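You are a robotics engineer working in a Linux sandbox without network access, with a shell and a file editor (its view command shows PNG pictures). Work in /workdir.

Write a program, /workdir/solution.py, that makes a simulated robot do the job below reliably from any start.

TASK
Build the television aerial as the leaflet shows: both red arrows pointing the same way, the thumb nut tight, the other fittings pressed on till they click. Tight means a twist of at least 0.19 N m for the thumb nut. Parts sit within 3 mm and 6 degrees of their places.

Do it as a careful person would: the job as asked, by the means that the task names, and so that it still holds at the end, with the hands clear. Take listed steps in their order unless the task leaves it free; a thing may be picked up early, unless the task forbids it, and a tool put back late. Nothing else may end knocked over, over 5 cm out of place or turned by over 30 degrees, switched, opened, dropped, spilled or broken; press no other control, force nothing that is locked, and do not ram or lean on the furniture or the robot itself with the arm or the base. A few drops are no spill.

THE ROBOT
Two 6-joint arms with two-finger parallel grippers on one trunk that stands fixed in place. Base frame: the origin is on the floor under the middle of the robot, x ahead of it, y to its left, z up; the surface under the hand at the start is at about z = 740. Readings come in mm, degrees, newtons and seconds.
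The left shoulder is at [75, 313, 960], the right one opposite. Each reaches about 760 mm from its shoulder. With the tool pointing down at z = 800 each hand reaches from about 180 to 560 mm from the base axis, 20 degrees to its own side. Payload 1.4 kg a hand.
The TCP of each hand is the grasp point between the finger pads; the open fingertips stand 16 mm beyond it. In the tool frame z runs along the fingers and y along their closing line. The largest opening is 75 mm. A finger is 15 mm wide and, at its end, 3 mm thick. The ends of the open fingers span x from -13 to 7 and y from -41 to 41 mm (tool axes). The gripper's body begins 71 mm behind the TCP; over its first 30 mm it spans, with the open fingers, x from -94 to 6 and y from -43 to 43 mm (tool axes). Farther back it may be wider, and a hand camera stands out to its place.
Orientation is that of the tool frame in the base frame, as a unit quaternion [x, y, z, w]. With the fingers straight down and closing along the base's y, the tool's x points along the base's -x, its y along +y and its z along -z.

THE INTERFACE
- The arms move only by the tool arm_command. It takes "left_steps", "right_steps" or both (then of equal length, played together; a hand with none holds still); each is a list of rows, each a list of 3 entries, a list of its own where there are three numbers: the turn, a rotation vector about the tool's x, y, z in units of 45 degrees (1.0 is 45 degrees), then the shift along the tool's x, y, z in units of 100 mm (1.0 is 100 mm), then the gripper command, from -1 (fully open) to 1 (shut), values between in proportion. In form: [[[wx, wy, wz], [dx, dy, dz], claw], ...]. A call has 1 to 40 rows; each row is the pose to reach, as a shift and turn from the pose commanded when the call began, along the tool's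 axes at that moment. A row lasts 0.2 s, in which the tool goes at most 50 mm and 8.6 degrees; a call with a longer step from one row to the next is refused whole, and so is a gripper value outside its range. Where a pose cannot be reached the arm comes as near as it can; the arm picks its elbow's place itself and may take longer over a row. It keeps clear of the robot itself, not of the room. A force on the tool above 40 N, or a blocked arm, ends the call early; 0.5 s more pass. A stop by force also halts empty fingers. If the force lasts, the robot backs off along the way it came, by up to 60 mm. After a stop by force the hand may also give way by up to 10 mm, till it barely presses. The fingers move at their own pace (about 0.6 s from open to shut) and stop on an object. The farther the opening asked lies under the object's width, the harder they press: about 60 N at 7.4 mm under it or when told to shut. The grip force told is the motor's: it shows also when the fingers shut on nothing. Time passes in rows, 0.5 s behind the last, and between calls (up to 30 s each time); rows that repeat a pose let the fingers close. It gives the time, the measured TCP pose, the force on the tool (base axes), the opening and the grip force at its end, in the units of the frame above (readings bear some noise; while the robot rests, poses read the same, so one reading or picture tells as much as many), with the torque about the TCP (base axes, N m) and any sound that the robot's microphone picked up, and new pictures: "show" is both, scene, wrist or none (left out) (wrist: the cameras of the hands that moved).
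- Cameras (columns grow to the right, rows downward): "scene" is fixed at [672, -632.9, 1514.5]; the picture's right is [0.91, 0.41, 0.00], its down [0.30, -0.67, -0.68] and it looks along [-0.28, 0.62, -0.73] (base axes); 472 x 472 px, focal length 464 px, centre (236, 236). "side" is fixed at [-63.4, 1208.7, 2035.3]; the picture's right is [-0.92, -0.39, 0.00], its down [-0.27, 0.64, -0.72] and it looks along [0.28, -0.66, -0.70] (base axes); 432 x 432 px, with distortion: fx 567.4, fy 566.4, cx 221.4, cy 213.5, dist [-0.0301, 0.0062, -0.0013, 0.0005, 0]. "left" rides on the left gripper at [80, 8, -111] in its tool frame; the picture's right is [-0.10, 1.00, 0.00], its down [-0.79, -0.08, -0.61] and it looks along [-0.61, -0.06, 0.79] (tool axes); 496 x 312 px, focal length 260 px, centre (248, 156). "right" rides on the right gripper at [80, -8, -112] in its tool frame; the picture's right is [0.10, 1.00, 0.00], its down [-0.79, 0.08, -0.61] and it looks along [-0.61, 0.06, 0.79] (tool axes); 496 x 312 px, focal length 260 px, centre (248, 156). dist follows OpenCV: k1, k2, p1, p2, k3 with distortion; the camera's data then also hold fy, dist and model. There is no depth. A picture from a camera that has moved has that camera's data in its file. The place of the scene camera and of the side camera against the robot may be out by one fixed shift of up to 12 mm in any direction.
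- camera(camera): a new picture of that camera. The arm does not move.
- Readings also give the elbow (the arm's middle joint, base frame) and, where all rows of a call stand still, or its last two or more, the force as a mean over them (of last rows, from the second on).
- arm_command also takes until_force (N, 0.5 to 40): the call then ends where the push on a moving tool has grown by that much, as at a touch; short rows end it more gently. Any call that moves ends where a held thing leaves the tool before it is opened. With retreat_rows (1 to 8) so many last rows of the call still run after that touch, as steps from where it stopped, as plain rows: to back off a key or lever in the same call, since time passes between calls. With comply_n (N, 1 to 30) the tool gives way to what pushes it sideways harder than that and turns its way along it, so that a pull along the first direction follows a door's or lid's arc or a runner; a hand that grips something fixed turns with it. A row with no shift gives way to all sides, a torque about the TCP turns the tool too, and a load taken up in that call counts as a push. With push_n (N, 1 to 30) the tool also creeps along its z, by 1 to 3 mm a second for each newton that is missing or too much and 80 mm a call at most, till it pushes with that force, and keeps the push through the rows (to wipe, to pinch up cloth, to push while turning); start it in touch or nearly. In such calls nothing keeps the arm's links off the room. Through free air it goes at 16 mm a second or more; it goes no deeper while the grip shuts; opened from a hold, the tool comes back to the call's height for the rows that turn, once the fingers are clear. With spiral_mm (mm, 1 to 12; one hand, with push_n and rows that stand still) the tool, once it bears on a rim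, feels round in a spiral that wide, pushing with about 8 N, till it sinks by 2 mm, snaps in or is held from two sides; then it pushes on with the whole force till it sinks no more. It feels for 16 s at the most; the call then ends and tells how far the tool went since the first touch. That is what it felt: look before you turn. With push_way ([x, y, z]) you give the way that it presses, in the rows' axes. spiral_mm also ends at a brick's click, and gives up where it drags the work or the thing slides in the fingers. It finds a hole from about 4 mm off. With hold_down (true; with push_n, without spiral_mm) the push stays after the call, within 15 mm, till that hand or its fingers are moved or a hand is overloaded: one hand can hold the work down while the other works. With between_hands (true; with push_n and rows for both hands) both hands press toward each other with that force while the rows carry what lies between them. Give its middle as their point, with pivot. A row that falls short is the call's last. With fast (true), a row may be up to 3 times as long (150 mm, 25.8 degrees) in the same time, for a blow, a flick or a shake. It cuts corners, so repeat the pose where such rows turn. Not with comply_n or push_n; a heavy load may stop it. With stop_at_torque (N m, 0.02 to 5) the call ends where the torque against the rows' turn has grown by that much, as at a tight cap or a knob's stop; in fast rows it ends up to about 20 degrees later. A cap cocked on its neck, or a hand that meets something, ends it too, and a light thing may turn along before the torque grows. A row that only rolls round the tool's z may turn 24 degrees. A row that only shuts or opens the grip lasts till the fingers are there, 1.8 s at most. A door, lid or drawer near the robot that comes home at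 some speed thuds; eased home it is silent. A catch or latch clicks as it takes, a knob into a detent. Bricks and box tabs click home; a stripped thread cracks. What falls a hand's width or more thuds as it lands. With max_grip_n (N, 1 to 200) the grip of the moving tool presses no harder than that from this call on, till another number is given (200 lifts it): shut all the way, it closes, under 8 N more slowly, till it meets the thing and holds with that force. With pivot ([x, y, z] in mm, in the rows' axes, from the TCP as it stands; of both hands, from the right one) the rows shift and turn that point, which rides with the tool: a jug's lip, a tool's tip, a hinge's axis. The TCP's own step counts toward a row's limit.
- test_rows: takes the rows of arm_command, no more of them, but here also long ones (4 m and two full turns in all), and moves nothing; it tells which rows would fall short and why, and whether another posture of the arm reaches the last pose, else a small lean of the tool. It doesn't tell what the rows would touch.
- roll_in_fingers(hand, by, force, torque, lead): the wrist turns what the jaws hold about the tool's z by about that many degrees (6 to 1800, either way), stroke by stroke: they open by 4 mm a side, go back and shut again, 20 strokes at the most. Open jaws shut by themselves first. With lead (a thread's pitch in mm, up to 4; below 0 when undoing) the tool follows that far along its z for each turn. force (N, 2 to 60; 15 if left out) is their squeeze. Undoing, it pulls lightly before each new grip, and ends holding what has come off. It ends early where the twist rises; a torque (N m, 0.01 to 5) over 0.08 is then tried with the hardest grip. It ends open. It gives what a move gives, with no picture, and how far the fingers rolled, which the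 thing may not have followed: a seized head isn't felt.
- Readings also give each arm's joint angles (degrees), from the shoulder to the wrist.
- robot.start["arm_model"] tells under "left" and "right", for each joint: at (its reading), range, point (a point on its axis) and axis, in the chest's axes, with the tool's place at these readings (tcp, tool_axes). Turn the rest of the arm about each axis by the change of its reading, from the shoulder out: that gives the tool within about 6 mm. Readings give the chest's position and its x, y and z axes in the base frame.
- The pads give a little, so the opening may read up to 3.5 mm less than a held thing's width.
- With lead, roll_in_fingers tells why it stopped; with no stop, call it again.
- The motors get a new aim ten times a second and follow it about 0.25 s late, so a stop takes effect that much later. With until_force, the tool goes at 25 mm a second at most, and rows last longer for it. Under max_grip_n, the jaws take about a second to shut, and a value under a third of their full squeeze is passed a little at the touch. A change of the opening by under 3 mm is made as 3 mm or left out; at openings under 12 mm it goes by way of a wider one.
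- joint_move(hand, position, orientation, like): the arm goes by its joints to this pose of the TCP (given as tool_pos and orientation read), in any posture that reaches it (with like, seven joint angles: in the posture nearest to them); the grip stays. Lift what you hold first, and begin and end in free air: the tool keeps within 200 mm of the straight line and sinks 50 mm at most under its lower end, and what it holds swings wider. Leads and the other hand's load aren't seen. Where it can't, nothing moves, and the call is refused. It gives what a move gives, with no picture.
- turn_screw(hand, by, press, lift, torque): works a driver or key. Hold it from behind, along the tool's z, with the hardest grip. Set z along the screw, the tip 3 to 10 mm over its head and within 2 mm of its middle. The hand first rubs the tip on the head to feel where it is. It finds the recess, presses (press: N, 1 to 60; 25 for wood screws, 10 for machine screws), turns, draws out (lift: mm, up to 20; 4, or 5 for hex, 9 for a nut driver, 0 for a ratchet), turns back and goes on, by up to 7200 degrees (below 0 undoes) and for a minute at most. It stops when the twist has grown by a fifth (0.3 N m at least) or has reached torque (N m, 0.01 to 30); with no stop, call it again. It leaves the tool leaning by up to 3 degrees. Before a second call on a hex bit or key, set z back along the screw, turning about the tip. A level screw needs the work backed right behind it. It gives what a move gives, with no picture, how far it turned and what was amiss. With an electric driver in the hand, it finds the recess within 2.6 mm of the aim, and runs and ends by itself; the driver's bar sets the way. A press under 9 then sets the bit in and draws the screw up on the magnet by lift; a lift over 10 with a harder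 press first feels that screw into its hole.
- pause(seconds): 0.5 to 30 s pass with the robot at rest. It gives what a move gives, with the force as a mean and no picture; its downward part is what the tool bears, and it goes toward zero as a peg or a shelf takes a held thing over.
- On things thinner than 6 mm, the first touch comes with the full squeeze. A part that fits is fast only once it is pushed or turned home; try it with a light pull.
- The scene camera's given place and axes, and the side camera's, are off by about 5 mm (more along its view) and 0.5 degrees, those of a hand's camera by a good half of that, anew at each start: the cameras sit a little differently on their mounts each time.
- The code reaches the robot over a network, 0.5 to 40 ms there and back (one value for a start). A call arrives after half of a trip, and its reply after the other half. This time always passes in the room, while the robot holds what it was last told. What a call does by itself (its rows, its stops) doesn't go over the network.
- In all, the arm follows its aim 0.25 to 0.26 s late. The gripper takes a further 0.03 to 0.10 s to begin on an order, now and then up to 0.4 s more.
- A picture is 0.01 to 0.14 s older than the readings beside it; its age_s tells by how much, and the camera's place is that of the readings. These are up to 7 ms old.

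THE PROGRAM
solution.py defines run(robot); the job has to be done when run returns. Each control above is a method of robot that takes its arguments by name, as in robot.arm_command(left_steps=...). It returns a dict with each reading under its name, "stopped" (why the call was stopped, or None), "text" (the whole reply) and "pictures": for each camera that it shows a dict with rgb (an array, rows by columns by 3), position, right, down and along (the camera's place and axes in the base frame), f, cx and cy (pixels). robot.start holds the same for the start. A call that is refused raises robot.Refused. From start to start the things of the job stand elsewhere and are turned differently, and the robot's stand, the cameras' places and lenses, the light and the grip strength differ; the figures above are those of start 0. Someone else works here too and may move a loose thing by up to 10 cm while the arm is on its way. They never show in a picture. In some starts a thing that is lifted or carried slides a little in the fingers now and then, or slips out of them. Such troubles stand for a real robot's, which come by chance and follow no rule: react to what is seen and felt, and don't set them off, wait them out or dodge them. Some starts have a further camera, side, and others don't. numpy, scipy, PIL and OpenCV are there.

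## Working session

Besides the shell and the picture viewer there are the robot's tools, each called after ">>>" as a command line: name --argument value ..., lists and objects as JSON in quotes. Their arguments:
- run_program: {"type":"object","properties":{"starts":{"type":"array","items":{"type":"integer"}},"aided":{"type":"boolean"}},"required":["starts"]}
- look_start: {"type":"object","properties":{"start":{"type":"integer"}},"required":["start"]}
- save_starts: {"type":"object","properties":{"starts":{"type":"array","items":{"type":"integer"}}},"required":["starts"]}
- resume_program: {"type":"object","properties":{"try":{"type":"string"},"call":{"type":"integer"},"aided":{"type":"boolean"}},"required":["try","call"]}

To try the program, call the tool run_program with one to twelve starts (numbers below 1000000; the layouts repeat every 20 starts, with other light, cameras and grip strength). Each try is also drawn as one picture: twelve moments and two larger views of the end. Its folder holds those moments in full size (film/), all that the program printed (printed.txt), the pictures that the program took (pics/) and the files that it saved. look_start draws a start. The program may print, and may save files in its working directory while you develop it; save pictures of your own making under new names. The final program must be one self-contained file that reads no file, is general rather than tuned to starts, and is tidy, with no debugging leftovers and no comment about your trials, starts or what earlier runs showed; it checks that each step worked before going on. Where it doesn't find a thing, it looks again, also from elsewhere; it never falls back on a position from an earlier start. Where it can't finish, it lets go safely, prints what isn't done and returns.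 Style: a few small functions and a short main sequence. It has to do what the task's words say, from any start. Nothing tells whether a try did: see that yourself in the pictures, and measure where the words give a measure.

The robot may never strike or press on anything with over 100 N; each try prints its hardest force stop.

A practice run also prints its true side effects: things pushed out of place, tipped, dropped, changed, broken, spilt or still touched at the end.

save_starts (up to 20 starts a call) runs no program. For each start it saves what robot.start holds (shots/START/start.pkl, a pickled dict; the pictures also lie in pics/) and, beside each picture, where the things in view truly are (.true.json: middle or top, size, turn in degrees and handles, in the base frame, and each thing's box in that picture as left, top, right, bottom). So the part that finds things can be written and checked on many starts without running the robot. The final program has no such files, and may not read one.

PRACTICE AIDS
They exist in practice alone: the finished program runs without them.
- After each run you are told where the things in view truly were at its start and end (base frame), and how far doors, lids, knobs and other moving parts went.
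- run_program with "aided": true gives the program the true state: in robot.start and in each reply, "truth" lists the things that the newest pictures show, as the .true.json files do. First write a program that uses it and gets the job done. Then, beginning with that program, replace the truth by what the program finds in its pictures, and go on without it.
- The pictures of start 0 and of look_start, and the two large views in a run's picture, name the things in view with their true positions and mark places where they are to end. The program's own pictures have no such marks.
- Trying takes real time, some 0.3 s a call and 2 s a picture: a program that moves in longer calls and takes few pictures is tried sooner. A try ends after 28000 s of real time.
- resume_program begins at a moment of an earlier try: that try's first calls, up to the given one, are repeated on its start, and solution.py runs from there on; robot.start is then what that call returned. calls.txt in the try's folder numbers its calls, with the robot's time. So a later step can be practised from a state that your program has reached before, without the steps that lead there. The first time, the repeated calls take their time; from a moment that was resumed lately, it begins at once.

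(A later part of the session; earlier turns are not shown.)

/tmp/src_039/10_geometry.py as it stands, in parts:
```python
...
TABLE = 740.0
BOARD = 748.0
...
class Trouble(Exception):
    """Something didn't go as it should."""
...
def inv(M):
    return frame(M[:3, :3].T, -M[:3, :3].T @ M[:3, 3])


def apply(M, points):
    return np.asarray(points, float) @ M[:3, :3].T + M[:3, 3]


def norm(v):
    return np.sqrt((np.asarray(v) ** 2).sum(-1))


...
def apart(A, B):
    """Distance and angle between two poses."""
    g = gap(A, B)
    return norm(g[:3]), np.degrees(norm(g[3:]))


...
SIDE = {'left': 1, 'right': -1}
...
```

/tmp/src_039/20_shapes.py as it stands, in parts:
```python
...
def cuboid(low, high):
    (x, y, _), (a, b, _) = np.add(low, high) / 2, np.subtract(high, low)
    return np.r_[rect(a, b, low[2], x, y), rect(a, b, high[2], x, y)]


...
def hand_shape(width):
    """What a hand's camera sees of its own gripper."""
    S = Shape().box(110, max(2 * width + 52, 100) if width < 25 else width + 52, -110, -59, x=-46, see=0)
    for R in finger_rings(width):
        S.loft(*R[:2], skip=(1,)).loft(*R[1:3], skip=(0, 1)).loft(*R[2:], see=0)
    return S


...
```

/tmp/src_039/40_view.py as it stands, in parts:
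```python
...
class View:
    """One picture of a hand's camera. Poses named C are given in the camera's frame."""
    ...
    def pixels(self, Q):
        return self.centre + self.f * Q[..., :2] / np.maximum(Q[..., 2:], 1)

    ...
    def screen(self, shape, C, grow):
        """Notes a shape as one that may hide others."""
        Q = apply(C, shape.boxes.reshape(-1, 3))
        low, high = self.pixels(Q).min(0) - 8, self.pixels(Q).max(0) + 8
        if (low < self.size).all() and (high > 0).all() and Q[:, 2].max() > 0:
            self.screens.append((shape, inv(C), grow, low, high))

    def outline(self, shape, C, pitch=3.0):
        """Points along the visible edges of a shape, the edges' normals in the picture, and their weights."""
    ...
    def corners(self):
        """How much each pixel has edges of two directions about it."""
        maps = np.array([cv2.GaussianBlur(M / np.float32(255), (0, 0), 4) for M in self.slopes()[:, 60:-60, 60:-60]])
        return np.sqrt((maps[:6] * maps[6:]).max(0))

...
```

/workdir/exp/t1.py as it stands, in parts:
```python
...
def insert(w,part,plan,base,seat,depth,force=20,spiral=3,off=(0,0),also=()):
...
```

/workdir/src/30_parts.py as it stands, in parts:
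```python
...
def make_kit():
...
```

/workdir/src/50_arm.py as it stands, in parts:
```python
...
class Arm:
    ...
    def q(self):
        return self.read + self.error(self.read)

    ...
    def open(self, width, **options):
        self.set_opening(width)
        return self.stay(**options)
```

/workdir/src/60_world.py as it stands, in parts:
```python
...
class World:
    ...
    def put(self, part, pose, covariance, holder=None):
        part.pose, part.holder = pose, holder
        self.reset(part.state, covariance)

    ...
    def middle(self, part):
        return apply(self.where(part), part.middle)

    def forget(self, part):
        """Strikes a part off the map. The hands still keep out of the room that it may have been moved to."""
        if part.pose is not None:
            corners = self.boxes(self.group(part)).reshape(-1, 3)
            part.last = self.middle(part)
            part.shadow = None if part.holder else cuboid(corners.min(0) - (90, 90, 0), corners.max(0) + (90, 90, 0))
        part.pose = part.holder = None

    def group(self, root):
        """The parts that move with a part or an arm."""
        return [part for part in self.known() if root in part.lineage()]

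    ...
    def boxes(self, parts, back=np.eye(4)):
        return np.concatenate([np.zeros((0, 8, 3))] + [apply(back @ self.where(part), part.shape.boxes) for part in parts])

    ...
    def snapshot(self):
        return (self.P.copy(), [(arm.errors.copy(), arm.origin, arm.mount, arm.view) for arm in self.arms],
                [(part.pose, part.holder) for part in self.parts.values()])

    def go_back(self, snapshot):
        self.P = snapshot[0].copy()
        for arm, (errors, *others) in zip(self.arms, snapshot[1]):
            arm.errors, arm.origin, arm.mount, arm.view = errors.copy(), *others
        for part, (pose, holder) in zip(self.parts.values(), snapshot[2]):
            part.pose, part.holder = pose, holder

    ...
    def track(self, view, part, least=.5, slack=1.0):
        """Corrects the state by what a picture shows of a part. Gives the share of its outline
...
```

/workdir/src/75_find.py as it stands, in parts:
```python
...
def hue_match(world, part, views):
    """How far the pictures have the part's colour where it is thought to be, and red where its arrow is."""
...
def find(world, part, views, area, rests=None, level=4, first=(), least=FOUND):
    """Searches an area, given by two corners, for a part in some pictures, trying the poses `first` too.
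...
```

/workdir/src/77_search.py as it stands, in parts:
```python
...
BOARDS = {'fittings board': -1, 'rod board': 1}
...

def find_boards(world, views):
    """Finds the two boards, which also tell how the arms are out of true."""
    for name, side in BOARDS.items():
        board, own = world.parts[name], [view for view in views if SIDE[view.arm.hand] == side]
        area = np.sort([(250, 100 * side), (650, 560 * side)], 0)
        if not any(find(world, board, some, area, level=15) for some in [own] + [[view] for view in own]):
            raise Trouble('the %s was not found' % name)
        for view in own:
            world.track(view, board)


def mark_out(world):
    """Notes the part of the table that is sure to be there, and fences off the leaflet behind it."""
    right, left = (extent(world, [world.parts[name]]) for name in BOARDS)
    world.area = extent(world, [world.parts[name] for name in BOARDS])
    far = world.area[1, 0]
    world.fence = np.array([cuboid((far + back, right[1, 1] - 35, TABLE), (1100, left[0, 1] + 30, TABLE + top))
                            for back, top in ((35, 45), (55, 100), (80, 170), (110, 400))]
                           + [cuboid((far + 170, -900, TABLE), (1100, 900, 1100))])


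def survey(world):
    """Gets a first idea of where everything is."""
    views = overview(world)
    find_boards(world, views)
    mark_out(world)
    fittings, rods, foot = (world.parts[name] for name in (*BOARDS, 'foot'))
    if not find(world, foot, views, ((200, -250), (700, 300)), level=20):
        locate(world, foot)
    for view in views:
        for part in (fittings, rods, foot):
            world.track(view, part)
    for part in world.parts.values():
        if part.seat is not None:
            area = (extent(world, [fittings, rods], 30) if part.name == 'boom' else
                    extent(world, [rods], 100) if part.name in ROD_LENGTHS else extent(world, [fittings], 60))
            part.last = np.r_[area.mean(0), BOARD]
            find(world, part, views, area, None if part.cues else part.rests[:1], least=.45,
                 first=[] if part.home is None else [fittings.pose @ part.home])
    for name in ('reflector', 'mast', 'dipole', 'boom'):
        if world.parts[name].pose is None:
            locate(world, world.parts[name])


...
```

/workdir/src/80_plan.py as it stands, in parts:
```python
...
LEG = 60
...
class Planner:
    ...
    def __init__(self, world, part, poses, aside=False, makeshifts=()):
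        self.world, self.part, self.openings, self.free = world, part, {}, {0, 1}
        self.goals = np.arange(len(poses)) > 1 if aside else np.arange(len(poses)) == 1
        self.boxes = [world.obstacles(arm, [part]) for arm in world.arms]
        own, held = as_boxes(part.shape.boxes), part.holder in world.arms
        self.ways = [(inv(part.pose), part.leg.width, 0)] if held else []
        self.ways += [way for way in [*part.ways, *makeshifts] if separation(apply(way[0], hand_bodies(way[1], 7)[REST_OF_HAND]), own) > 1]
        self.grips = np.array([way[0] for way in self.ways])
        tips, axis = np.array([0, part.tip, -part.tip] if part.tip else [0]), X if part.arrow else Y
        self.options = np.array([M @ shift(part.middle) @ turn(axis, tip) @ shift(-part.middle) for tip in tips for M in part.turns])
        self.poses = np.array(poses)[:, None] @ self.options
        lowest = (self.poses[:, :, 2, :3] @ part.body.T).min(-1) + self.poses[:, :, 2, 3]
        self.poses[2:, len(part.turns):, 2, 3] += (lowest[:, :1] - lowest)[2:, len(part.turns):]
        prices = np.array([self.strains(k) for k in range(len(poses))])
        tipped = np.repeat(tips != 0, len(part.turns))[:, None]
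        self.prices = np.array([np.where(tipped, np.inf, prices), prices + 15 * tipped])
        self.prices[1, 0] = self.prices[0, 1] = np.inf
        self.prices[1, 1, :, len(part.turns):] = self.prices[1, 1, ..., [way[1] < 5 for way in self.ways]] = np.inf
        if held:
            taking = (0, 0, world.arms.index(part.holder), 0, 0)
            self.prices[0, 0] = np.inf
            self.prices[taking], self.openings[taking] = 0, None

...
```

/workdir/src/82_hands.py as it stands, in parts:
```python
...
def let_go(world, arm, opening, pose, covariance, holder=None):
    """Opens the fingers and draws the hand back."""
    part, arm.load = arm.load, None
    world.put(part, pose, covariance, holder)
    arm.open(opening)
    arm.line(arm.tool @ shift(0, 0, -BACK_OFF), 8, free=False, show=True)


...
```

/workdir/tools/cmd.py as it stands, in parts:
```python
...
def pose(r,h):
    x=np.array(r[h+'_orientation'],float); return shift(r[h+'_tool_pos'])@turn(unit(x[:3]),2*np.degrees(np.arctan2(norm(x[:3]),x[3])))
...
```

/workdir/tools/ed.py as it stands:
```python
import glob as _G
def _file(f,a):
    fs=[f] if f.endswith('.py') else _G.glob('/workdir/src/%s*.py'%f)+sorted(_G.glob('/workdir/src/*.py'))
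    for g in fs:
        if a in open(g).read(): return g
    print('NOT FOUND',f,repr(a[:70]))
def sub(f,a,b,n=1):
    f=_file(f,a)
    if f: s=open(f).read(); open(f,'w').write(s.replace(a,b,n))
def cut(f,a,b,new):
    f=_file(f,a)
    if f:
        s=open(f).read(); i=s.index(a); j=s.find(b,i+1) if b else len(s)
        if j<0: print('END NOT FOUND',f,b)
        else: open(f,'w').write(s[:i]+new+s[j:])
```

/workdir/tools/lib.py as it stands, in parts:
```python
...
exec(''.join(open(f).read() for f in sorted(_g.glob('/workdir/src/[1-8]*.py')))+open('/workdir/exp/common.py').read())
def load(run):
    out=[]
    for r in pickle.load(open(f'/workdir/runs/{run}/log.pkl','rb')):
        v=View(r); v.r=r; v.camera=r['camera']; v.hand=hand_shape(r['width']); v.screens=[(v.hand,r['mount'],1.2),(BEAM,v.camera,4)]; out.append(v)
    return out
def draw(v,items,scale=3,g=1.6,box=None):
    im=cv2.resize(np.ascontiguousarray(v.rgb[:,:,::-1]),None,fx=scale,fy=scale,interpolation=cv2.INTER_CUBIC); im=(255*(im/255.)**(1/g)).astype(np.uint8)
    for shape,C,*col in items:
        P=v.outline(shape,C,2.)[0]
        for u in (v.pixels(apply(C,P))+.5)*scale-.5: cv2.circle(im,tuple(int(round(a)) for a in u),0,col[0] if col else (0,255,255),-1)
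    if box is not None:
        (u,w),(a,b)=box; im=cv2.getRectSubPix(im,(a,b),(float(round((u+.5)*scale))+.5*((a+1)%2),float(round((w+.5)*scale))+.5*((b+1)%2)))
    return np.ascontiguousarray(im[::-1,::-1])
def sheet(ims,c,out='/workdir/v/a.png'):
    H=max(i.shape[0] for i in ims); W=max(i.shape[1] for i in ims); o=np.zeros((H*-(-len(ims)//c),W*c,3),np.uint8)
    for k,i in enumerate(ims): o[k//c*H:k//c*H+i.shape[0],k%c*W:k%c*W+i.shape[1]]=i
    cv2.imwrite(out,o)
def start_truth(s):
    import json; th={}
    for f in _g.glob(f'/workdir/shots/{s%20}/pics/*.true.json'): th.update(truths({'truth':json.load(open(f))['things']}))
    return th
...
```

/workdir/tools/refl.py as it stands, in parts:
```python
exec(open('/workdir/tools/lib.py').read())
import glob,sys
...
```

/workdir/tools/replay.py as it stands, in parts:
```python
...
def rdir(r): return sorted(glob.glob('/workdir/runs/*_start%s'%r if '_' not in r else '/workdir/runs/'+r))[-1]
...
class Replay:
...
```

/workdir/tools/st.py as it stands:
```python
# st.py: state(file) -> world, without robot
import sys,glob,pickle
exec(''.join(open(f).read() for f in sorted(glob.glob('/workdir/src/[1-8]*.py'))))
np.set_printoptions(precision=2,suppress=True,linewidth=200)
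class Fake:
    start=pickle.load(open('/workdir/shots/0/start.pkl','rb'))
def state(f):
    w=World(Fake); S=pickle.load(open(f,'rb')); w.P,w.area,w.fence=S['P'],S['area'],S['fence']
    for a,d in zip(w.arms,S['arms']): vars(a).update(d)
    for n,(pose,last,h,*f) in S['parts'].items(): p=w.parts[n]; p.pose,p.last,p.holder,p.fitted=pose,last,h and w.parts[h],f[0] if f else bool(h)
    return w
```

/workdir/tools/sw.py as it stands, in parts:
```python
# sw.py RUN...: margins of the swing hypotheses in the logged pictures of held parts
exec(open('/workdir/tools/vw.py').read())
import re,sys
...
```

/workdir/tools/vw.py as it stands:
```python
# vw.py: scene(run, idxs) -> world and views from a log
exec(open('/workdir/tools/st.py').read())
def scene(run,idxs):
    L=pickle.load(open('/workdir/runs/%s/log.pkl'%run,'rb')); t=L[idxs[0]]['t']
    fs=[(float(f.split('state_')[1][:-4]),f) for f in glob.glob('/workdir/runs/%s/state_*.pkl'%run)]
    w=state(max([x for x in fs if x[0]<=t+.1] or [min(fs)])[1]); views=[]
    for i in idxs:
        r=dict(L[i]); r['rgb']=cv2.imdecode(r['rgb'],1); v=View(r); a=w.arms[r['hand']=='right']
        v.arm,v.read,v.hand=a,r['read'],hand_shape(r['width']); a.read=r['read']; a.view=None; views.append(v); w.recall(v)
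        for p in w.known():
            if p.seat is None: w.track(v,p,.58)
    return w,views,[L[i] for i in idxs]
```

View /workdir/v/a.png

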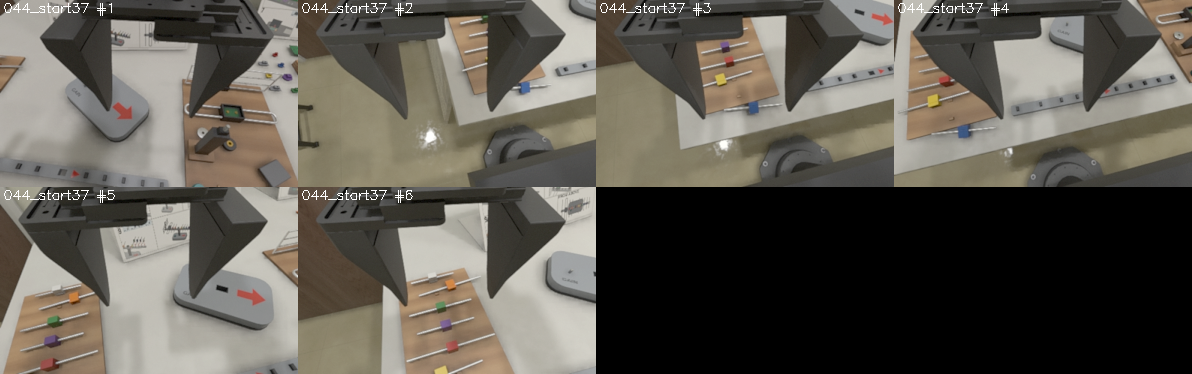

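```bash
cd /workdir && cat tools/sv.py; cat tools/replay.py
```

```text
# sv.py runs...: replays the survey and compares it with the truth
import sys; sys.path.insert(0,'/workdir/tools'); from replay import *
import glob,time
for run in sys.argv[1:]:
    G={'LOUD':True}; exec(''.join(open(f).read() for f in sorted(glob.glob('/workdir/src/[1-8]*.py'))+['/workdir/exp/common.py']),G)
    R=Replay(run); th=G['truths'](R.start); w=G['World'](R); fo=G['Arm'].follow; G['Arm'].follow=lambda *a,**k:fo(*a,**k) or True; t=time.process_time()
    try: G['survey'](w)
    except End: print('(end)',end='')
    o=[]
    for n,p in w.parts.items():
        if n in th:
            if p.pose is None: o.append(n+':none'+('*' if th[n]['tilt']>10 else '')); continue
            d=np.linalg.norm(w.middle(p)[:2]-th[n]['centre'][:2]); tl=np.degrees(np.arccos(np.clip(p.pose[2,2],-1,1)))
            if d>14 or abs(tl-th[n]['tilt'])>5: o.append('%s:d%d,t%d/%d'%(n,d,tl,th[n]['tilt']))
    print(run,'%ds'%(time.process_time()-t),*o,flush=True)
"""replay.py RUNDIR [time-of-state] : runs solution.py against the recorded replies"""
import sys,pickle,cv2,glob,numpy as np
def rdir(r): return sorted(glob.glob('/workdir/runs/*_start%s'%r if '_' not in r else '/workdir/runs/'+r))[-1]
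class End(BaseException): pass
class Replay:
    class Refused(Exception): pass
    def __init__(s,run,t=None):
        s.tape=pickle.load(open(rdir(run)+'/tape.pkl','rb')); s.k=0
        if t: s.k=[k for k,e in enumerate(s.tape) if abs(e[2].get('t',-1)-t)<.051][-1]
        s.start=s.get()
    def get(s):
        r=dict(s.tape[s.k][2]); s.k+=1; r['pictures']={n:{**p,'rgb':cv2.imdecode(p['rgb'],1)} for n,p in r['pictures'].items()}; return r
    def __getattr__(s,name):
        def f(**k):
            if s.k>=len(s.tape) or s.tape[s.k][0]!=name or {x for x in k if 'steps' in x}!={x for x in s.tape[s.k][1] if 'steps' in x}: raise End(name)
            return s.get()
        return f
if __name__=='__main__':
    G={'LOUD':True}; exec(compile(open('/workdir/solution.py').read(),'/workdir/solution.py','exec'),G)
    try: G['run'](Replay(sys.argv[1],float(sys.argv[2]) if sys.argv[2:] else None))
    except End as e: print('END of tape',e)
```

```bash
cd /workdir && cat > tools/svt.py <<'E'
# svt.py run: the survey's updates one by one
import sys; sys.path.insert(0,'/workdir/tools'); from replay import *
import glob,time
np.set_printoptions(precision=1,suppress=True,linewidth=200)
G={'LOUD':True}; exec(''.join(open(f).read() for f in sorted(glob.glob('/workdir/src/[1-8]*.py'))+['/workdir/exp/common.py']),G)
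R=Replay(sys.argv[1]); w=G['World'](R); fo=G['Arm'].follow; G['Arm'].follow=lambda *a,**k:fo(*a,**k) or True
W=G['World']; tr=W.track; V=[]; pic=W.picture; depth=[0]
def p2(s,a): v=pic(s,a); V.append(v); return v
W.picture=p2
def show(tag):
    a=w.arms[0]; b=w.arms[1]; print(tag,'L',a.errors[1],a.origin,'R',b.errors[1][[0,5]],b.origin)
def t2(s,v,p,*a,**k):
    r=tr(s,v,p,*a,**k)
    if not depth[0] and r[1]: show('%d %s q%.2f n%d'%(V.index(v),p.name[:4],*r))
    return r
W.track=t2; fd=G['find']
def f2(w,p,*a,**k):
    depth[0]+=1; r=fd(w,p,*a,**k); depth[0]-=1
    if p.seat is None or p.name=='boom': show('find %s %s %s'%(p.name,r and round(r.quality,2),r and [V.index(v) for v in r.views]))
    return r
G['find']=f2
G['survey'](w); show('end')
E
python tools/svt.py 044_start37 2>&1 | cut -c1-130
```

```text
find fittings board 0.75 [13, 9, 12] L [0. 0. 0. 0. 0. 0.] [0. 0. 0.] R [0.44 0.86] [15.2   2.87  0.3 ]
8 fitt q0.78 n124 L [0. 0. 0. 0. 0. 0.] [0. 0. 0.] R [0.2  0.58] [17.53  4.45 -1.06]
9 fitt q0.71 n195 L [0. 0. 0. 0. 0. 0.] [0. 0. 0.] R [0.22 0.63] [17.53  4.34 -1.23]
10 fitt q0.72 n125 L [0. 0. 0. 0. 0. 0.] [0. 0. 0.] R [0.22 0.63] [18.02  5.02 -0.76]
11 fitt q0.74 n158 L [0. 0. 0. 0. 0. 0.] [0. 0. 0.] R [0.3  0.49] [18.25  4.47 -0.33]
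12 fitt q0.78 n193 L [0. 0. 0. 0. 0. 0.] [0. 0. 0.] R [0.25 0.52] [18.3   4.75 -0.9 ]
13 fitt q0.76 n203 L [0. 0. 0. 0. 0. 0.] [0. 0. 0.] R [0.27 0.51] [18.22  4.59 -0.72]
find rod board 0.67 [7, 4, 6] L [ 0.51  1.62 -0.06 -2.58  0.6  -0.66] [-9.86 -0.21 -1.28] R [0.27 0.51] [18.22  4.59 -0.72]
2 rod  q0.16 n109 L [ 0.51  1.62 -0.06 -2.58  0.6  -0.66] [-9.86 -0.21 -1.28] R [0.27 0.51] [18.22  4.59 -0.72]
3 rod  q0.06 n104 L [ 0.51  1.62 -0.06 -2.58  0.6  -0.66] [-9.86 -0.21 -1.28] R [0.27 0.51] [18.22  4.59 -0.72]
4 rod  q0.62 n81 L [ 0.4   1.91 -0.17 -2.87  0.24 -0.85] [-10.79  -0.71   0.68] R [0.27 0.51] [18.22  4.59 -0.72]
5 rod  q0.21 n118 L [ 0.4   1.91 -0.17 -2.87  0.24 -0.85] [-10.79  -0.71   0.68] R [0.27 0.51] [18.22  4.59 -0.72]
6 rod  q0.48 n137 L [ 0.4   1.91 -0.17 -2.87  0.24 -0.85] [-10.79  -0.71   0.68] R [0.27 0.51] [18.22  4.59 -0.72]
7 rod  q0.88 n180 L [ 0.23  2.29 -0.25 -2.86  0.51 -0.85] [-10.09   1.06   2.65] R [0.27 0.51] [18.22  4.59 -0.72]
find foot 0.71 [11, 5, 12] L [-4.06  2.22  0.15 -3.2  -0.33 -0.48] [-8.01 26.87  6.84] R [4.33 0.4 ] [ 23.1  -21.7    1.54]
2 rod  q0.24 n96 L [-4.06  2.22  0.15 -3.2  -0.33 -0.48] [-8.01 26.87  6.84] R [4.33 0.4 ] [ 23.1  -21.7    1.54]
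3 rod  q0.04 n107 L [-4.06  2.22  0.15 -3.2  -0.33 -0.48] [-8.01 26.87  6.84] R [4.33 0.4 ] [ 23.1  -21.7    1.54]
3 foot q0.35 n44 L [-4.06  2.22  0.15 -3.2  -0.33 -0.48] [-8.01 26.87  6.84] R [4.33 0.4 ] [ 23.1  -21.7    1.54]
4 fitt q0.61 n72 L [-3.93  2.24  0.2  -3.66 -0.25 -0.22] [-9.18 25.17 10.47] R [4.4  0.41] [ 25.17 -21.01   0.75]
4 rod  q0.58 n85 L [-4.02  2.27  0.36 -3.88 -0.35 -0.31] [-8.08 24.83 12.65] R [4.36 0.4 ] [ 26.96 -20.43   0.51]
4 foot q0.71 n27 L [-4.12  2.5  -0.08 -3.68 -0.44 -0.54] [-9.38 25.8  12.43] R [4.64 0.42] [ 26.81 -21.45   0.65]
5 fitt q0.66 n57 L [-4.13  2.79  0.19 -4.15 -0.59 -0.55] [-9.56 26.88 16.21] R [4.41 0.46] [ 25.77 -20.94   1.14]
5 rod  q0.52 n114 L [-4.02  1.35  0.47 -2.95 -0.03 -0.37] [-3.13 26.1   4.62] R [4.67 0.45] [ 26.2  -20.4    1.96]
5 foot q0.64 n335 L [-3.92  1.46  0.68 -3.2  -0.2  -0.29] [-2.71 24.94  6.73] R [4.52 0.45] [ 26.81 -18.59   3.92]
6 rod  q0.48 n137 L [-3.92  1.46  0.68 -3.2  -0.2  -0.29] [-2.71 24.94  6.73] R [4.52 0.45] [ 26.81 -18.59   3.92]
6 foot q0.18 n169 L [-3.92  1.46  0.68 -3.2  -0.2  -0.29] [-2.71 24.94  6.73] R [4.52 0.45] [ 26.81 -18.59   3.92]
7 rod  q0.85 n181 L [-4.02  1.72  0.54 -3.26 -0.12 -0.51] [-3.24 25.2   7.75] R [4.67 0.45] [ 27.31 -20.47   4.28]
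8 fitt q0.78 n124 L [-4.18  1.71  0.55 -3.26 -0.12 -0.49] [-3.04 26.61  7.75] R [4.49 0.44] [ 26.01 -18.91   2.98]
8 foot q0.63 n69 L [-4.16  1.76  0.54 -3.29 -0.14 -0.5 ] [-2.93 26.5   8.05] R [4.56 0.41] [ 26.17 -19.1    3.27]
9 fitt q0.71 n195 L [-4.15  1.77  0.55 -3.29 -0.14 -0.5 ] [-2.79 26.6   8.1 ] R [4.58 0.43] [ 26.55 -19.04   2.83]
10 fitt q0.71 n125 L [-4.14  1.79  0.55 -3.31 -0.13 -0.48] [-2.77 26.52  8.28] R [4.58 0.44] [ 26.59 -18.96   3.2 ]
10 rod  q0.35 n38 L [-4.14  1.79  0.55 -3.31 -0.13 -0.48] [-2.77 26.52  8.28] R [4.58 0.44] [ 26.59 -18.96   3.2 ]
10 foot q0.72 n195 L [-4.18  1.81  0.61 -3.38 -0.13 -0.44] [-2.47 27.3   8.72] R [4.56 0.4 ] [ 26.42 -18.75   2.68]
11 fitt q0.71 n162 L [-4.19  1.8   0.61 -3.39 -0.13 -0.44] [-2.41 27.45  8.69] R [4.55 0.4 ] [ 26.35 -18.62   2.69]
11 rod  q0.36 n97 L [-4.19  1.8   0.61 -3.39 -0.13 -0.44] [-2.41 27.45  8.69] R [4.55 0.4 ] [ 26.35 -18.62   2.69]
11 foot q0.77 n412 L [-4.21  1.84  0.65 -3.45 -0.13 -0.41] [-2.26 27.75  9.18] R [4.55 0.4 ] [ 26.09 -18.53   3.86]
12 fitt q0.79 n193 L [-4.2   1.84  0.64 -3.44 -0.13 -0.41] [-2.44 27.43  9.15] R [4.56 0.41] [ 25.93 -18.84   3.76]
12 foot q0.67 n319 L [-4.23  1.85  0.63 -3.45 -0.16 -0.42] [-2.48 27.36  9.29] R [4.59 0.4 ] [ 25.87 -19.04   3.26]
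13 fitt q0.76 n203 L [-4.26  1.87  0.64 -3.46 -0.16 -0.41] [-2.32 27.68  9.43] R [4.56 0.42] [ 25.68 -18.75   3.33]
13 foot q0.61 n200 L [-4.28  1.87  0.64 -3.47 -0.18 -0.41] [-2.3  27.71  9.55] R [4.58 0.41] [ 25.59 -19.     2.8 ]
find boom 0.49 [4, 10, 9] L [-4.19  2.25  0.12 -3.34 -0.33 -0.47] [-5.22 26.54 10.51] R [4.45 0.38] [ 24.88 -17.44   3.47]
end L [-4.34  2.23  0.16 -3.39 -0.36 -0.45] [-4.6 27.2 10.8] R [4.3  0.43] [ 23.65 -16.9    3.43]
```

```bash
cd /workdir && cat > tools/svm.py <<'E'
# svm.py runs: boards found from each single view
import sys; sys.path.insert(0,'/workdir/tools'); from replay import *
import glob,time
for run in sys.argv[1:]:
    G={'LOUD':True}; exec(''.join(open(f).read() for f in sorted(glob.glob('/workdir/src/[1-8]*.py'))+['/workdir/exp/common.py']),G); np.set_printoptions(precision=1,suppress=True,linewidth=200)
    R=Replay(run); w=G['World'](R); fo=G['Arm'].follow; G['Arm'].follow=lambda *a,**k:fo(*a,**k) or True
    views=G['overview'](w); norm=G['norm']
    S=pickle.load(open(sorted(glob.glob(rdir(run)+'/state_*.pkl'),key=lambda f:float(f.split('state_')[1][:-4]))[-1],'rb'))
    for name,side in G['BOARDS'].items():
        board,own=w.parts[name],[v for v in views if G['SIDE'][v.arm.hand]==side]; area=np.sort([(250,100*side),(650,560*side)],0); a=own[0].arm
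        before=w.snapshot(); o=[]; t=time.process_time(); end=S['arms'][side<0]['errors'][1]
        for first in [own]+[[v] for v in own]:
            f=G['find'](w,board,first,area,level=15)
            if f:
                order=sorted(own,key=lambda v:norm(v.camera[:3,3]-f.views[0].camera[:3,3]))
                for v in order:
                    if v not in f.views: w.track(v,board)
                s=w.snapshot(); q,n=np.array([w.track(v,board,1) for v in own]).T; w.go_back(s)
                o.append('%.2f(%.1f)'%(q@n/n.sum(),np.abs(a.errors[1]-end)[3:].max()))
            else: o.append('-')
            w.go_back(before)
        print(run,name[:3],*o,'%ds'%(time.process_time()-t),flush=True)
E
./par tools/svm.py 044_start37 044_start35 044_start36 044_start26 044_start27 044_start33 039_start29 039_start31 039_start32 039_start34 037_start20 037_start21 037_start22 037_start23 2>&1 | cut -c1-130
```

```text
044_start37 fit 0.75(0.2) 0.41(10.5) 0.38(1.7) 0.75(1.1) 0.32(7.3) 0.48(2.4) 0.51(0.3) 4s
044_start37 rod 0.45(4.8) - - 0.65(4.2) 0.59(5.0) 0.84(2.2) 0.55(2.0) 2s
044_start36 fit 0.71(1.1) 0.49(6.4) - 0.53(2.3) 0.61(2.9) 0.44(8.7) 0.53(0.5) 4s
044_start36 rod 0.90(0.7) - - - 0.88(0.4) 0.90(0.2) 0.90(0.3) 2s
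044_start27 fit 0.77(0.5) - - 0.77(0.8) 0.48(0.7) 0.52(1.8) 0.40(3.0) 4s
044_start27 rod 0.78(1.3) - 0.79(1.4) 0.79(1.3) 0.51(1.0) - - 2s
039_start29 fit 0.79(0.6) 0.81(1.6) 0.81(0.3) 0.80(1.0) 0.55(1.7) 0.32(5.4) 0.32(4.2) 4s
039_start29 rod 0.67(1.0) 0.88(0.9) 0.89(0.6) 0.89(0.7) - - 0.38(9.2) 3s
039_start32 fit 0.79(0.7) 0.79(0.6) 0.67(1.2) 0.67(0.9) 0.35(5.3) - 0.31(7.4) 6s
039_start32 rod 0.89(0.8) 0.89(0.7) 0.89(0.7) 0.89(0.9) 0.89(1.0) 0.56(2.2) - 4s
037_start20 fit 0.58(2.0) - 0.39(2.5) - 0.49(1.0) 0.49(1.0) 0.81(0.8) 7s
037_start20 rod 0.92(0.8) - - 0.92(0.8) 0.46(14.7) 0.92(0.8) 0.83(1.4) 4s
037_start22 fit 0.77(1.0) 0.34(12.4) - - 0.73(0.9) 0.47(7.2) 0.50(1.0) 7s
037_start22 rod 0.84(0.8) - - 0.54(5.3) - 0.84(0.8) 0.84(0.3) 4s
044_start35 fit 0.77(0.4) 0.46(5.1) - - 0.77(0.4) 0.77(0.4) 0.77(0.5) 4s
044_start35 rod 0.68(2.2) - 0.55(2.4) - 0.76(3.4) 0.80(1.3) 0.86(1.5) 2s
044_start26 fit 0.80(1.5) 0.46(1.2) 0.49(1.8) - - - 0.44(0.9) 4s
044_start26 rod 0.85(1.1) 0.86(1.0) 0.86(1.0) 0.58(3.2) 0.33(1.1) 0.67(0.2) 0.50(0.7) 3s
044_start33 fit 0.79(0.9) - - - 0.47(6.0) 0.57(0.8) 0.49(9.3) 4s
044_start33 rod 0.87(1.6) - 0.87(0.7) - 0.86(1.7) 0.87(0.6) 0.87(0.7) 3s
039_start31 fit 0.68(0.6) - 0.40(11.3) - 0.64(0.8) 0.54(1.2) 0.47(0.7) 4s
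039_start31 rod 0.94(0.8) 0.30(5.2) 0.59(0.6) 0.94(0.9) 0.81(1.3) 0.94(0.9) 0.94(0.5) 2s
039_start34 fit 0.68(1.2) - 0.34(5.4) - 0.40(1.8) 0.80(0.9) 0.64(1.2) 6s
039_start34 rod 0.90(0.6) - 0.57(0.7) 0.90(0.7) 0.65(9.7) 0.90(0.6) 0.90(0.7) 4s
037_start21 fit 0.86(0.2) - - - 0.76(2.9) 0.86(0.2) 0.86(0.2) 6s
037_start21 rod 0.91(0.5) - 0.51(2.8) - - 0.76(0.3) 0.91(0.3) 4s
037_start23 fit 0.84(2.0) 0.84(2.1) 0.83(2.0) 0.84(1.6) 0.54(1.2) - 0.35(2.2) 7s
037_start23 rod 0.91(0.8) 0.91(0.8) 0.91(0.8) 0.91(0.8) - 0.62(0.9) 0.47(0.7) 5s
```

```bash
cd /workdir && python - <<'E'
exec(open('/workdir/tools/ed.py').read())
cut('77','def find_boards(world, views):','def mark_out','''def pin_down(world, part, views, area, level):
    """Finds a big thing, which also tells how the arms are out of true. Starts from different pictures in turn
    and keeps the outcome that all of them bear out best."""
    before, best, chosen = world.snapshot(), 0, None
    for first in [views] + [[view] for view in views] + [views[k:k + 2] for k in range(len(views) - 1)]:
        fit = best < .8 and find(world, part, first, area, level=level)
        if fit:
            for view in sorted(views, key=lambda view: apart(view.camera, fit.views[0].camera)[0]):
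                if view not in fit.views:
                    world.track(view, part)
            after = world.snapshot()
            quality, n = np.array([world.track(view, part, 1) for view in views]).T
            score = quality @ n / n.sum() * hue_match(world, part, views)
            if score > best:
                best, chosen = score, after
        world.go_back(before)
    world.go_back(chosen or before)
    return bool(chosen)


''')
sub('77','''    find_boards(world, views)
    mark_out(world)
''','''    for name, side in BOARDS.items():
        own, area = [view for view in views if SIDE[view.arm.hand] == side], np.sort([(250, 100 * side), (650, 560 * side)], 0)
        if not pin_down(world, world.parts[name], own, area, 15):
            raise Trouble('the %s was not found' % name)
    mark_out(world)
''')
sub('77','''    if not find(world, foot, views, ((200, -250), (700, 300)), level=20):''','''    if not pin_down(world, foot, views, ((200, -250), (700, 300)), 20):''')
sub('80','''        if held:
            taking =''','''        self.prices[1, 1, ..., [.1 < abs(way[0][2, 1]) < .5 for way in self.ways]] += 2 * LEG
        if held:
            taking =''')
sub('60','''            corners = self.boxes(self.group(part)).reshape(-1, 3)
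            part.last = self.middle(part)
            part.shadow = None if part.holder else cuboid(corners.min(0) - (90, 90, 0), corners.max(0) + (90, 90, 0))
''','''            corners = self.boxes(self.group(part)).reshape(-1, 3)
            low, high = corners.min(0) - (90, 90, 0), corners.max(0) + (90, 90, 0)
            if part.holder:
                low[2], high[2], part.last = TABLE, BOARD + 50, self.middle(part)
            part.shadow = cuboid(low, high)
''')
sub('60','''"""Strikes a part off the map. The hands still keep out of the room that it may have been moved to."""''','''"""Strikes a part off the map. The hands still keep out of the room that it may have been moved or fallen to."""''')
sub('82','''    world.put(part, pose, covariance, holder)
    arm.open(opening)
''','''    world.put(part, pose, covariance, holder)
    part.last = world.middle(part)
    arm.open(opening)
''')
sub('77','''            part.last = np.r_[area.mean(0), BOARD]
            find(world, part, views, area, None if part.cues else part.rests[:1], least=.45,
                 first=[] if part.home is None else [fittings.pose @ part.home])
''','''            fit = find(world, part, views, area, None if part.cues else part.rests[:1], least=.45,
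                       first=[] if part.home is None else [fittings.pose @ part.home])
            part.last = world.middle(part) if fit else np.r_[area.mean(0), BOARD]
''')
E
cat > tools/sv2.py <<'E'
# sv2.py runs...: replays the survey; scores of the big things, calibration against the run's last, parts against the truth
import sys; sys.path.insert(0,'/workdir/tools'); from replay import *
import glob,time
for run in sys.argv[1:]:
    G={'LOUD':True}; exec(''.join(open(f).read() for f in sorted(glob.glob('/workdir/src/[1-8]*.py'))+['/workdir/exp/common.py']),G)
    R=Replay(run); th=G['truths'](R.start); w=G['World'](R); fo=G['Arm'].follow; G['Arm'].follow=lambda *a,**k:fo(*a,**k) or True; t=time.process_time()
    ov=G['overview']; V=[]; G['overview']=lambda w:V.extend(ov(w)) or V
    try: G['survey'](w)
    except End: print('(end)',end='')
    t=time.process_time()-t; S=pickle.load(open(sorted(glob.glob(rdir(run)+'/state_*.pkl'),key=lambda f:float(f.split('state_')[1][:-4]))[-1],'rb'))
    o=[]
    for n in ('fittings board','rod board','foot'):
        q,m=np.array([w.track(v,w.parts[n],1) for v in V]).T; o.append('%.2f'%(q@m/m.sum()))
    o+=['(%.1f)'%np.abs(a.errors[1]-s['errors'][1])[3:].max() for a,s in zip(w.arms,S['arms'])]
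    for n,p in w.parts.items():
        if n in th:
            if p.pose is None: o.append(n+':none'+('*' if th[n]['tilt']>10 else '')); continue
            d=np.linalg.norm(w.middle(p)[:2]-th[n]['centre'][:2]); tl=np.degrees(np.arccos(np.clip(p.pose[2,2],-1,1)))
            if d>14 or abs(tl-th[n]['tilt'])>5: o.append('%s:d%d,t%d/%d'%(n,d,tl,th[n]['tilt']))
            if p.arrow and abs((G['yaw_of'](p.pose)-th[n]['yaw']+180)%360-180)>20: o.append(n+':FLIP')
    print(run,'%ds'%t,*o,flush=True)
E
time ./par tools/sv2.py $(cd runs; ls -d 044_* 039_start{29,30,31,32,34} 037_start{20,21,22,23,28} 036_start{24,25}) 2>&1 | cut -c1-170
```

```text
036_start24 49s 0.86 0.88 0.78 (0.1) (2.6)
037_start20 54s 0.84 0.92 0.79 (0.6) (0.8) white:d2,t54/73
037_start22 62s 0.78 0.85 0.73 (0.5) (1.0)
037_start28 47s 0.82 0.89 0.78 (0.6) (0.5)
039_start30 52s 0.83 0.87 0.76 (1.5) (1.6)
039_start32 67s 0.81 0.90 0.76 (0.2) (1.2)
044_start26 58s 0.79 0.85 0.72 (0.8) (1.4) white:none*
044_start33 36s 0.83 0.86 0.77 (0.7) (0.3) white:d18,t141/111
044_start36 37s 0.77 0.89 0.76 (0.2) (0.8)
044_start38 31s 0.88 0.89 0.79 (0.3) (1.1) nut:d4,t10/0
036_start25 53s 0.81 0.82 0.73 (0.7) (0.9)
037_start21 49s 0.88 0.92 0.79 (0.7) (0.2)
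037_start23 30s 0.84 0.90 0.80 (1.1) (1.6)
039_start29 56s 0.85 0.89 0.79 (0.4) (1.1)
039_start31 59s 0.72 0.94 0.76 (0.5) (0.5)
039_start34 56s 0.84 0.90 0.80 (0.5) (1.2)
044_start27 68s 0.79 0.82 0.72 (1.7) (0.7) blue:d11,t66/125 white:d15,t90/90
044_start35 45s 0.80 0.86 0.76 (1.4) (0.3)
044_start37 41s 0.76 0.84 0.71 (2.4) (0.9)
044_start39 31s 0.86 0.81 0.72 (0.3) (1.1)
real	8m40.090s
user	16m51.384s
sys	0m2.745s
```

```bash
cd /workdir && python - <<'E'
exec(open('/workdir/tools/ed.py').read())
sub('77','''    for first in [views] + [[view] for view in views] + [views[k:k + 2] for k in range(len(views) - 1)]:
        fit = best < .8 and find(world, part, first, area, level=level)
''','''    for k, first in enumerate([views] + [[view] for view in views] + [list(pair) for pair in zip(views, views[1:])]):
        fit = best < .84 - .014 * k and find(world, part, first, area, level=level)
''')
E
./mk dbg r1; W=150 ./rp "see\|examine\|TROUBLE\|plan" 044_start37 | tail -12; ./seg 26 "SAVED lid" "XXXX" 150 | grep -v "see #\|load #\|above\|pressed\|entered\|confirm\|snap" | cut -c1-150
```

```text
== 044_start37
 63.7 examine True mast(376 -294 815 y90 t0) T(380 -298 815 y-90 t0 z748) #14 q0.69 lead9.00 odds0.0 n1
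 63.7 plan mast right final 24.6 [40.6, 40.6] [0. 22. 107. 50. -0. 0.] [24. 51. 60. 69. 0. 60.] cpu0.1
 67.3 see #15 foot0.65 mast0.68
 68.8 see #16 foot0.66 mast0.71
 117.1 see #21 foot0.72 mast0.69
 118.5 see #22 foot0.71 mast0.74
 138.0 TROUBLE the right hand is far from where it should be foot(462 -42 759 y110 t0) T(467 -47 759 y110 t0 z740)
END of tape arm_command
 779.2 examine True red(334 432 760 y-179 t180) T(335 429 760 y1 t0 z748) #101 q0.62 lead1.11 odds0.1 n3
 779.2 plan red left ('stage' array([391 294 764]) np.float64(-1.0)) 20 [36 36] [25 22 130 15 6 23] [-2 28 123 14 -0 -1] cpu4.6
 789.6 TROUBLE the red isn't where it was red(334 431 760 y-179 t180) T(335 429 760 y1 t0 z748)
 805.7 examine True red(334 432 760 y2 t0) T(335 429 760 y1 t0 z748) #105 q0.56 lead1.17 odds0.9 n3
 805.7 plan red left final 14 [30 25] [27 27 124 25 -9 -64] [-44 45 63 64 -3 -19] cpu0.2
 816.6 hold 12.9 [-0.2 -0.3 1.5] [-0 -0.39 0.36 -0.07 0 -0 ]
 842.8 SITS red(375 -16 881 y65 t2) T(377 -17 882 y-114 t0 z870) [-0.23 -0.01 -1.03 0.18 -0.07 0.15]
 852.8 examine True orange(459 433 760 y2 t0) T(461 432 760 y1 t0 z748) #113 q0.61 lead1.78 odds1.3 n2
 852.8 plan orange left final 14 [30 30] [19 47 88 42 -10 -72] [-40 42 67 62 -2 -15] cpu0.1
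 861.6 hold 13.3 [-0.4 -0.5 0 ] [-0 -0.24 -1.17 -0.01 0 0 ]
 879.7 rim [-0.26 1.39 6.39 0.35 -0.36 -0.19] [0.4 -1 2.5] T(392 15 889 y-114 t3 z873)
 890.2 wiped [1.29 1.29 6.62 0.6 -0.42 -0.22] [-1.1 1.4 0.9]
 890.2 rim [1.29 1.29 6.62 0.6 -0.42 -0.22] [-1.1 1.4 0.9] T(392 14 889 y-114 t3 z873)
 905.9 wiped [-0.82 0.65 1.53 0.21 0.05 0.01] [-1.1 0.2 -0.7]
 916.9 SITS orange(390 17 881 y65 t2) T(392 16 882 y-114 t0 z870) [-0.25 -0.01 -0.67 0.26 0.17 -0.15]
 933.9 examine True yellow(291 431 760 y180 t0) T(293 428 760 y1 t0 z748) #123 q0.54 lead3.04 odds2.9 n3
 933.9 plan yellow left final 14 [30 30] [31 21 134 20 -9 -59] [-28 39 73 60 -0 -3] cpu0.1
 944.0 hold 13.3 [0.7 -0.1 0.1] [0 0.37 -0.18 0.04 -0 0 ]
 968.3 SITS yellow(428 101 881 y65 t1) T(430 99 882 y-114 t0 z870) [-0.09 -0.01 -0.53 -0.09 0.08 0.1 ]
 981.4 examine True green(417 434 760 y2 t0) T(419 431 760 y1 t0 z748) #132 q0.59 lead2.99 odds2.2 n3
 981.4 plan green left final 14 [30 30] [22 40 102 35 -10 -70] [-23 38 74 59 1 1] cpu0.1
 990.4 hold 13.3 [-0.6 -1.1 1.3] [-0 0.54 -1.83 0.04 0 0 ]
1016.2 rim [1.23 0.53 3.15 1.53 0.68 0.2 ] [0.9 0.1 0.8] T(441 132 889 y-114 t4 z872)
1028.7 wiped [0.37 2.68 -1.98 0.56 -0.12 0.02] [-0.7 0.1 0 ]
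1039.0 SITS green(443 133 881 y65 t1) T(445 131 882 y-114 t0 z870) [-0.17 -0.12 -0.52 -0.18 0.1 0.26]
1048.0 examine True blue(249 430 760 y2 t0) T(251 427 760 y1 t0 z748) #140 q0.63 lead3.62 odds2.2 n2
1048.0 plan blue left final 14 [30 30] [36 15 143 16 -8 -56] [-19 39 73 60 1 6] cpu0.1
1061.3 hold 12.9 [0.1 -0.2 0.5] [0 -0.68 -0.43 0.02 -0 0 ]
1085.9 SITS blue(458 164 880 y65 t1) T(459 163 882 y-114 t0 z870) [-0.08 -0.13 -0.6 -0.3 -0.34 0.12]
1094.0 examine True purple(374 433 760 y2 t0) T(377 430 760 y1 t0 z748) #148 q0.64 lead5.30 odds3.0 n2
1094.0 plan purple left final 14 [30 30] [24 33 114 30 -9 -67] [-14 40 71 61 2 10] cpu0.1
1106.3 hold 13.3 [0.2 -0.3 0.9] [0 -0.37 -0.77 -0.23 -0 -0 ]
1132.8 rim [-0.06 1 5.67 -0.06 -0.2 0.13] [0.4 -0.7 2.9] T(473 194 889 y-115 t2 z875)
1144.9 wiped [0.93 1.71 5.68 0.62 -0.12 -0.11] [-1.6 0.6 1.3]
1155.7 rim [0.53 1.34 5.33 -0.88 -0.13 -0.19] [-3.6 2.3 0.3] T(473 194 889 y-115 t1 z876)
1172.2 wiped [-1.37 1.44 4.9 0.95 -0.02 0.25] [-2.2 0.6 2.4]
1182.9 rim [-1.97 0.88 4.98 -0.08 -1.59 0.54] [-4.4 -0.3 -0.1] T(474 197 889 y-114 t2 z875)
1194.1 wiped [-0.59 1.53 4.62 0.99 0.26 -0.06] [0.6 -0.8 1 ]
1201.5 SITS purple(473 196 880 y65 t2) T(474 195 882 y-115 t0 z870) [-0.12 -0.12 -0.17 0.03 -0.12 0.37]
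1221.1 examine False white:none T(535 502 751 y-32 t68 z740) #161 None
1249.9 examine False white:none T(535 502 751 y-32 t68 z740) #168 None
1262.5 examine False white:none T(535 502 751 y-32 t68 z740) #171 None
1281.4 examine False white:none T(535 502 751 y-32 t68 z740) #175 None
1307.5 examine False white:none T(535 502 751 y-32 t68 z740) #179 None
1329.5 examine False white:none T(535 502 751 y-32 t68 z740) #182 None
1367.0 examine False white:none T(535 502 751 y-32 t68 z740) #187 None
1410.0 examine False white:none T(535 502 751 y-32 t68 z740) #192 None
1435.7 examine False white:none T(535 502 751 y-32 t68 z740) #195 None
1454.2 examine False white:none T(535 502 751 y-32 t68 z740) #198 None
1491.0 examine False white:none T(535 502 751 y-32 t68 z740) #207 None
1506.9 examine False white:none T(535 502 751 y-32 t68 z740) #211 None
1524.8 examine False white:none T(535 502 751 y-32 t68 z740) #216 None
1545.5 examine True white(504 -647 743 y-178 t61) T(535 502 751 y-32 t68 z740) #221 q0.44 lead1.80 odds-0.9 n3
1545.5 TROUBLE no way was found to move the white white(504 -647 743 y-178 t61) T(535 502 751 y-32 t68 z740)
1566.9 examine True white(512 -650 744 y0 t159) T(535 502 751 y-32 t68 z740) #224 q0.42 lead1.60 odds3.6 n3
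1566.9 plan white right ('stage' array([387 -262 772]) np.float64(-1.0)) 20 [36 36] [-41 59 73 16 -17 -36] [5 28 120 30 -15 -85] c
1575.2 TROUBLE the white isn't where it was white(512 -650 744 y0 t159) T(535 502 751 y-32 t68 z740)
1584.2 examine False white:none T(535 502 751 y-32 t68 z740) #227 None
1597.9 examine False white:none T(535 502 751 y-32 t68 z740) #231 None
1620.6 examine False white:none T(535 502 751 y-32 t68 z740) #236 None
1637.5 examine False white:none T(535 502 751 y-32 t68 z740) #240 None
1661.2 examine False white:none T(535 502 751 y-32 t68 z740) #246 None
1700.2 examine False white:none T(535 502 751 y-32 t68 z740) #253 None
1719.4 examine False white:none T(535 502 751 y-32 t68 z740) #256 None
1780.9 examine False white:none T(535 502 751 y-32 t68 z740) #264 None
1795.5 examine False white:none T(535 502 751 y-32 t68 z740) #267 None
1834.9 examine False white:none T(535 502 751 y-32 t68 z740) #277 None
1852.0 examine False white:none T(535 502 751 y-32 t68 z740) #282 None
1863.2 examine False white:none T(535 502 751 y-32 t68 z740) #285 None
1880.5 examine False white:none T(535 502 751 y-32 t68 z740) #289 None
1880.5 TROUBLE the white was not found white:none T(535 502 751 y-32 t68 z740)
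1903.7 examine False white:none T(535 502 751 y-32 t68 z740) #294 None
1924.3 examine True white(533 503 748 y147 t68) T(535 502 751 y-32 t68 z740) #299 q0.52 lead9.00 odds5.2 n3
1924.3 plan white left ('stage' array([375 402 748]) np.float64(1.0)) 20 [36 36] [30 55 79 25 33 56] [36 52 92 55 24 -50] cpu0.6
1935.3 hold 18.9 [-1.8 -0.3 0.6] [-0.3 0 -0.78 0 0.14 -0 ]
1958.9 examine True white(376 401 760 y89 t0) T(378 400 760 y90 t0 z748) #305 q0.63 lead3.83 odds2.4 n2
1958.9 plan white left final 14 [30 30] [16 32 116 22 3 17] [-10 44 66 63 3 15] cpu0.1
1970.4 hold 13.3 [-0.9 0.3 -0.1] [-0 -0.38 -0.03 0.01 0 -0 ]
1992.8 SITS white(488 228 880 y65 t1) T(488 227 882 y65 t0 z870) [0.15 0.14 0.07 -1.42 -0.22 -0.2 ]
```

```bash
cd /workdir && cat > /tmp/t.py <<'E'
exec(open('/workdir/tools/vw.py').read()+open('/workdir/tools/lib.py').read().split("def load")[1].split("return out")[1].split("def start_truth")[0])
run='044_start26'; L=pickle.load(open('/workdir/runs/%s/log.pkl'%run,'rb')); T=L[299]['after']['white']; K=make_kit(); p=K['white']; ims=[]
for i in [6,7,*range(156,300)]:
    r=dict(L[i]); r['rgb']=cv2.imdecode(r['rgb'],1); v=View(r); cam=r.get('cam2',r['camera']); v.screen(hand_shape(r['width']),inv(r['mount']),1)
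    n=len(v.outline(p.shape,inv(cam)@T)[0])
    if n>25:
        c=v.pixels(apply(inv(cam)@T,p.middle)); im=draw(v,[],1.6,1.,(c,(200,170))); cv2.putText(im,'#%d n%d d%d'%(i,n,norm(cam[:3,3]-T[:3,3])),(3,12),0,.45,(0,0,255)); ims.append(im)
print(len(ims)); sheet(ims[:18],6)
E
python /tmp/t.py
```

```text
39
```

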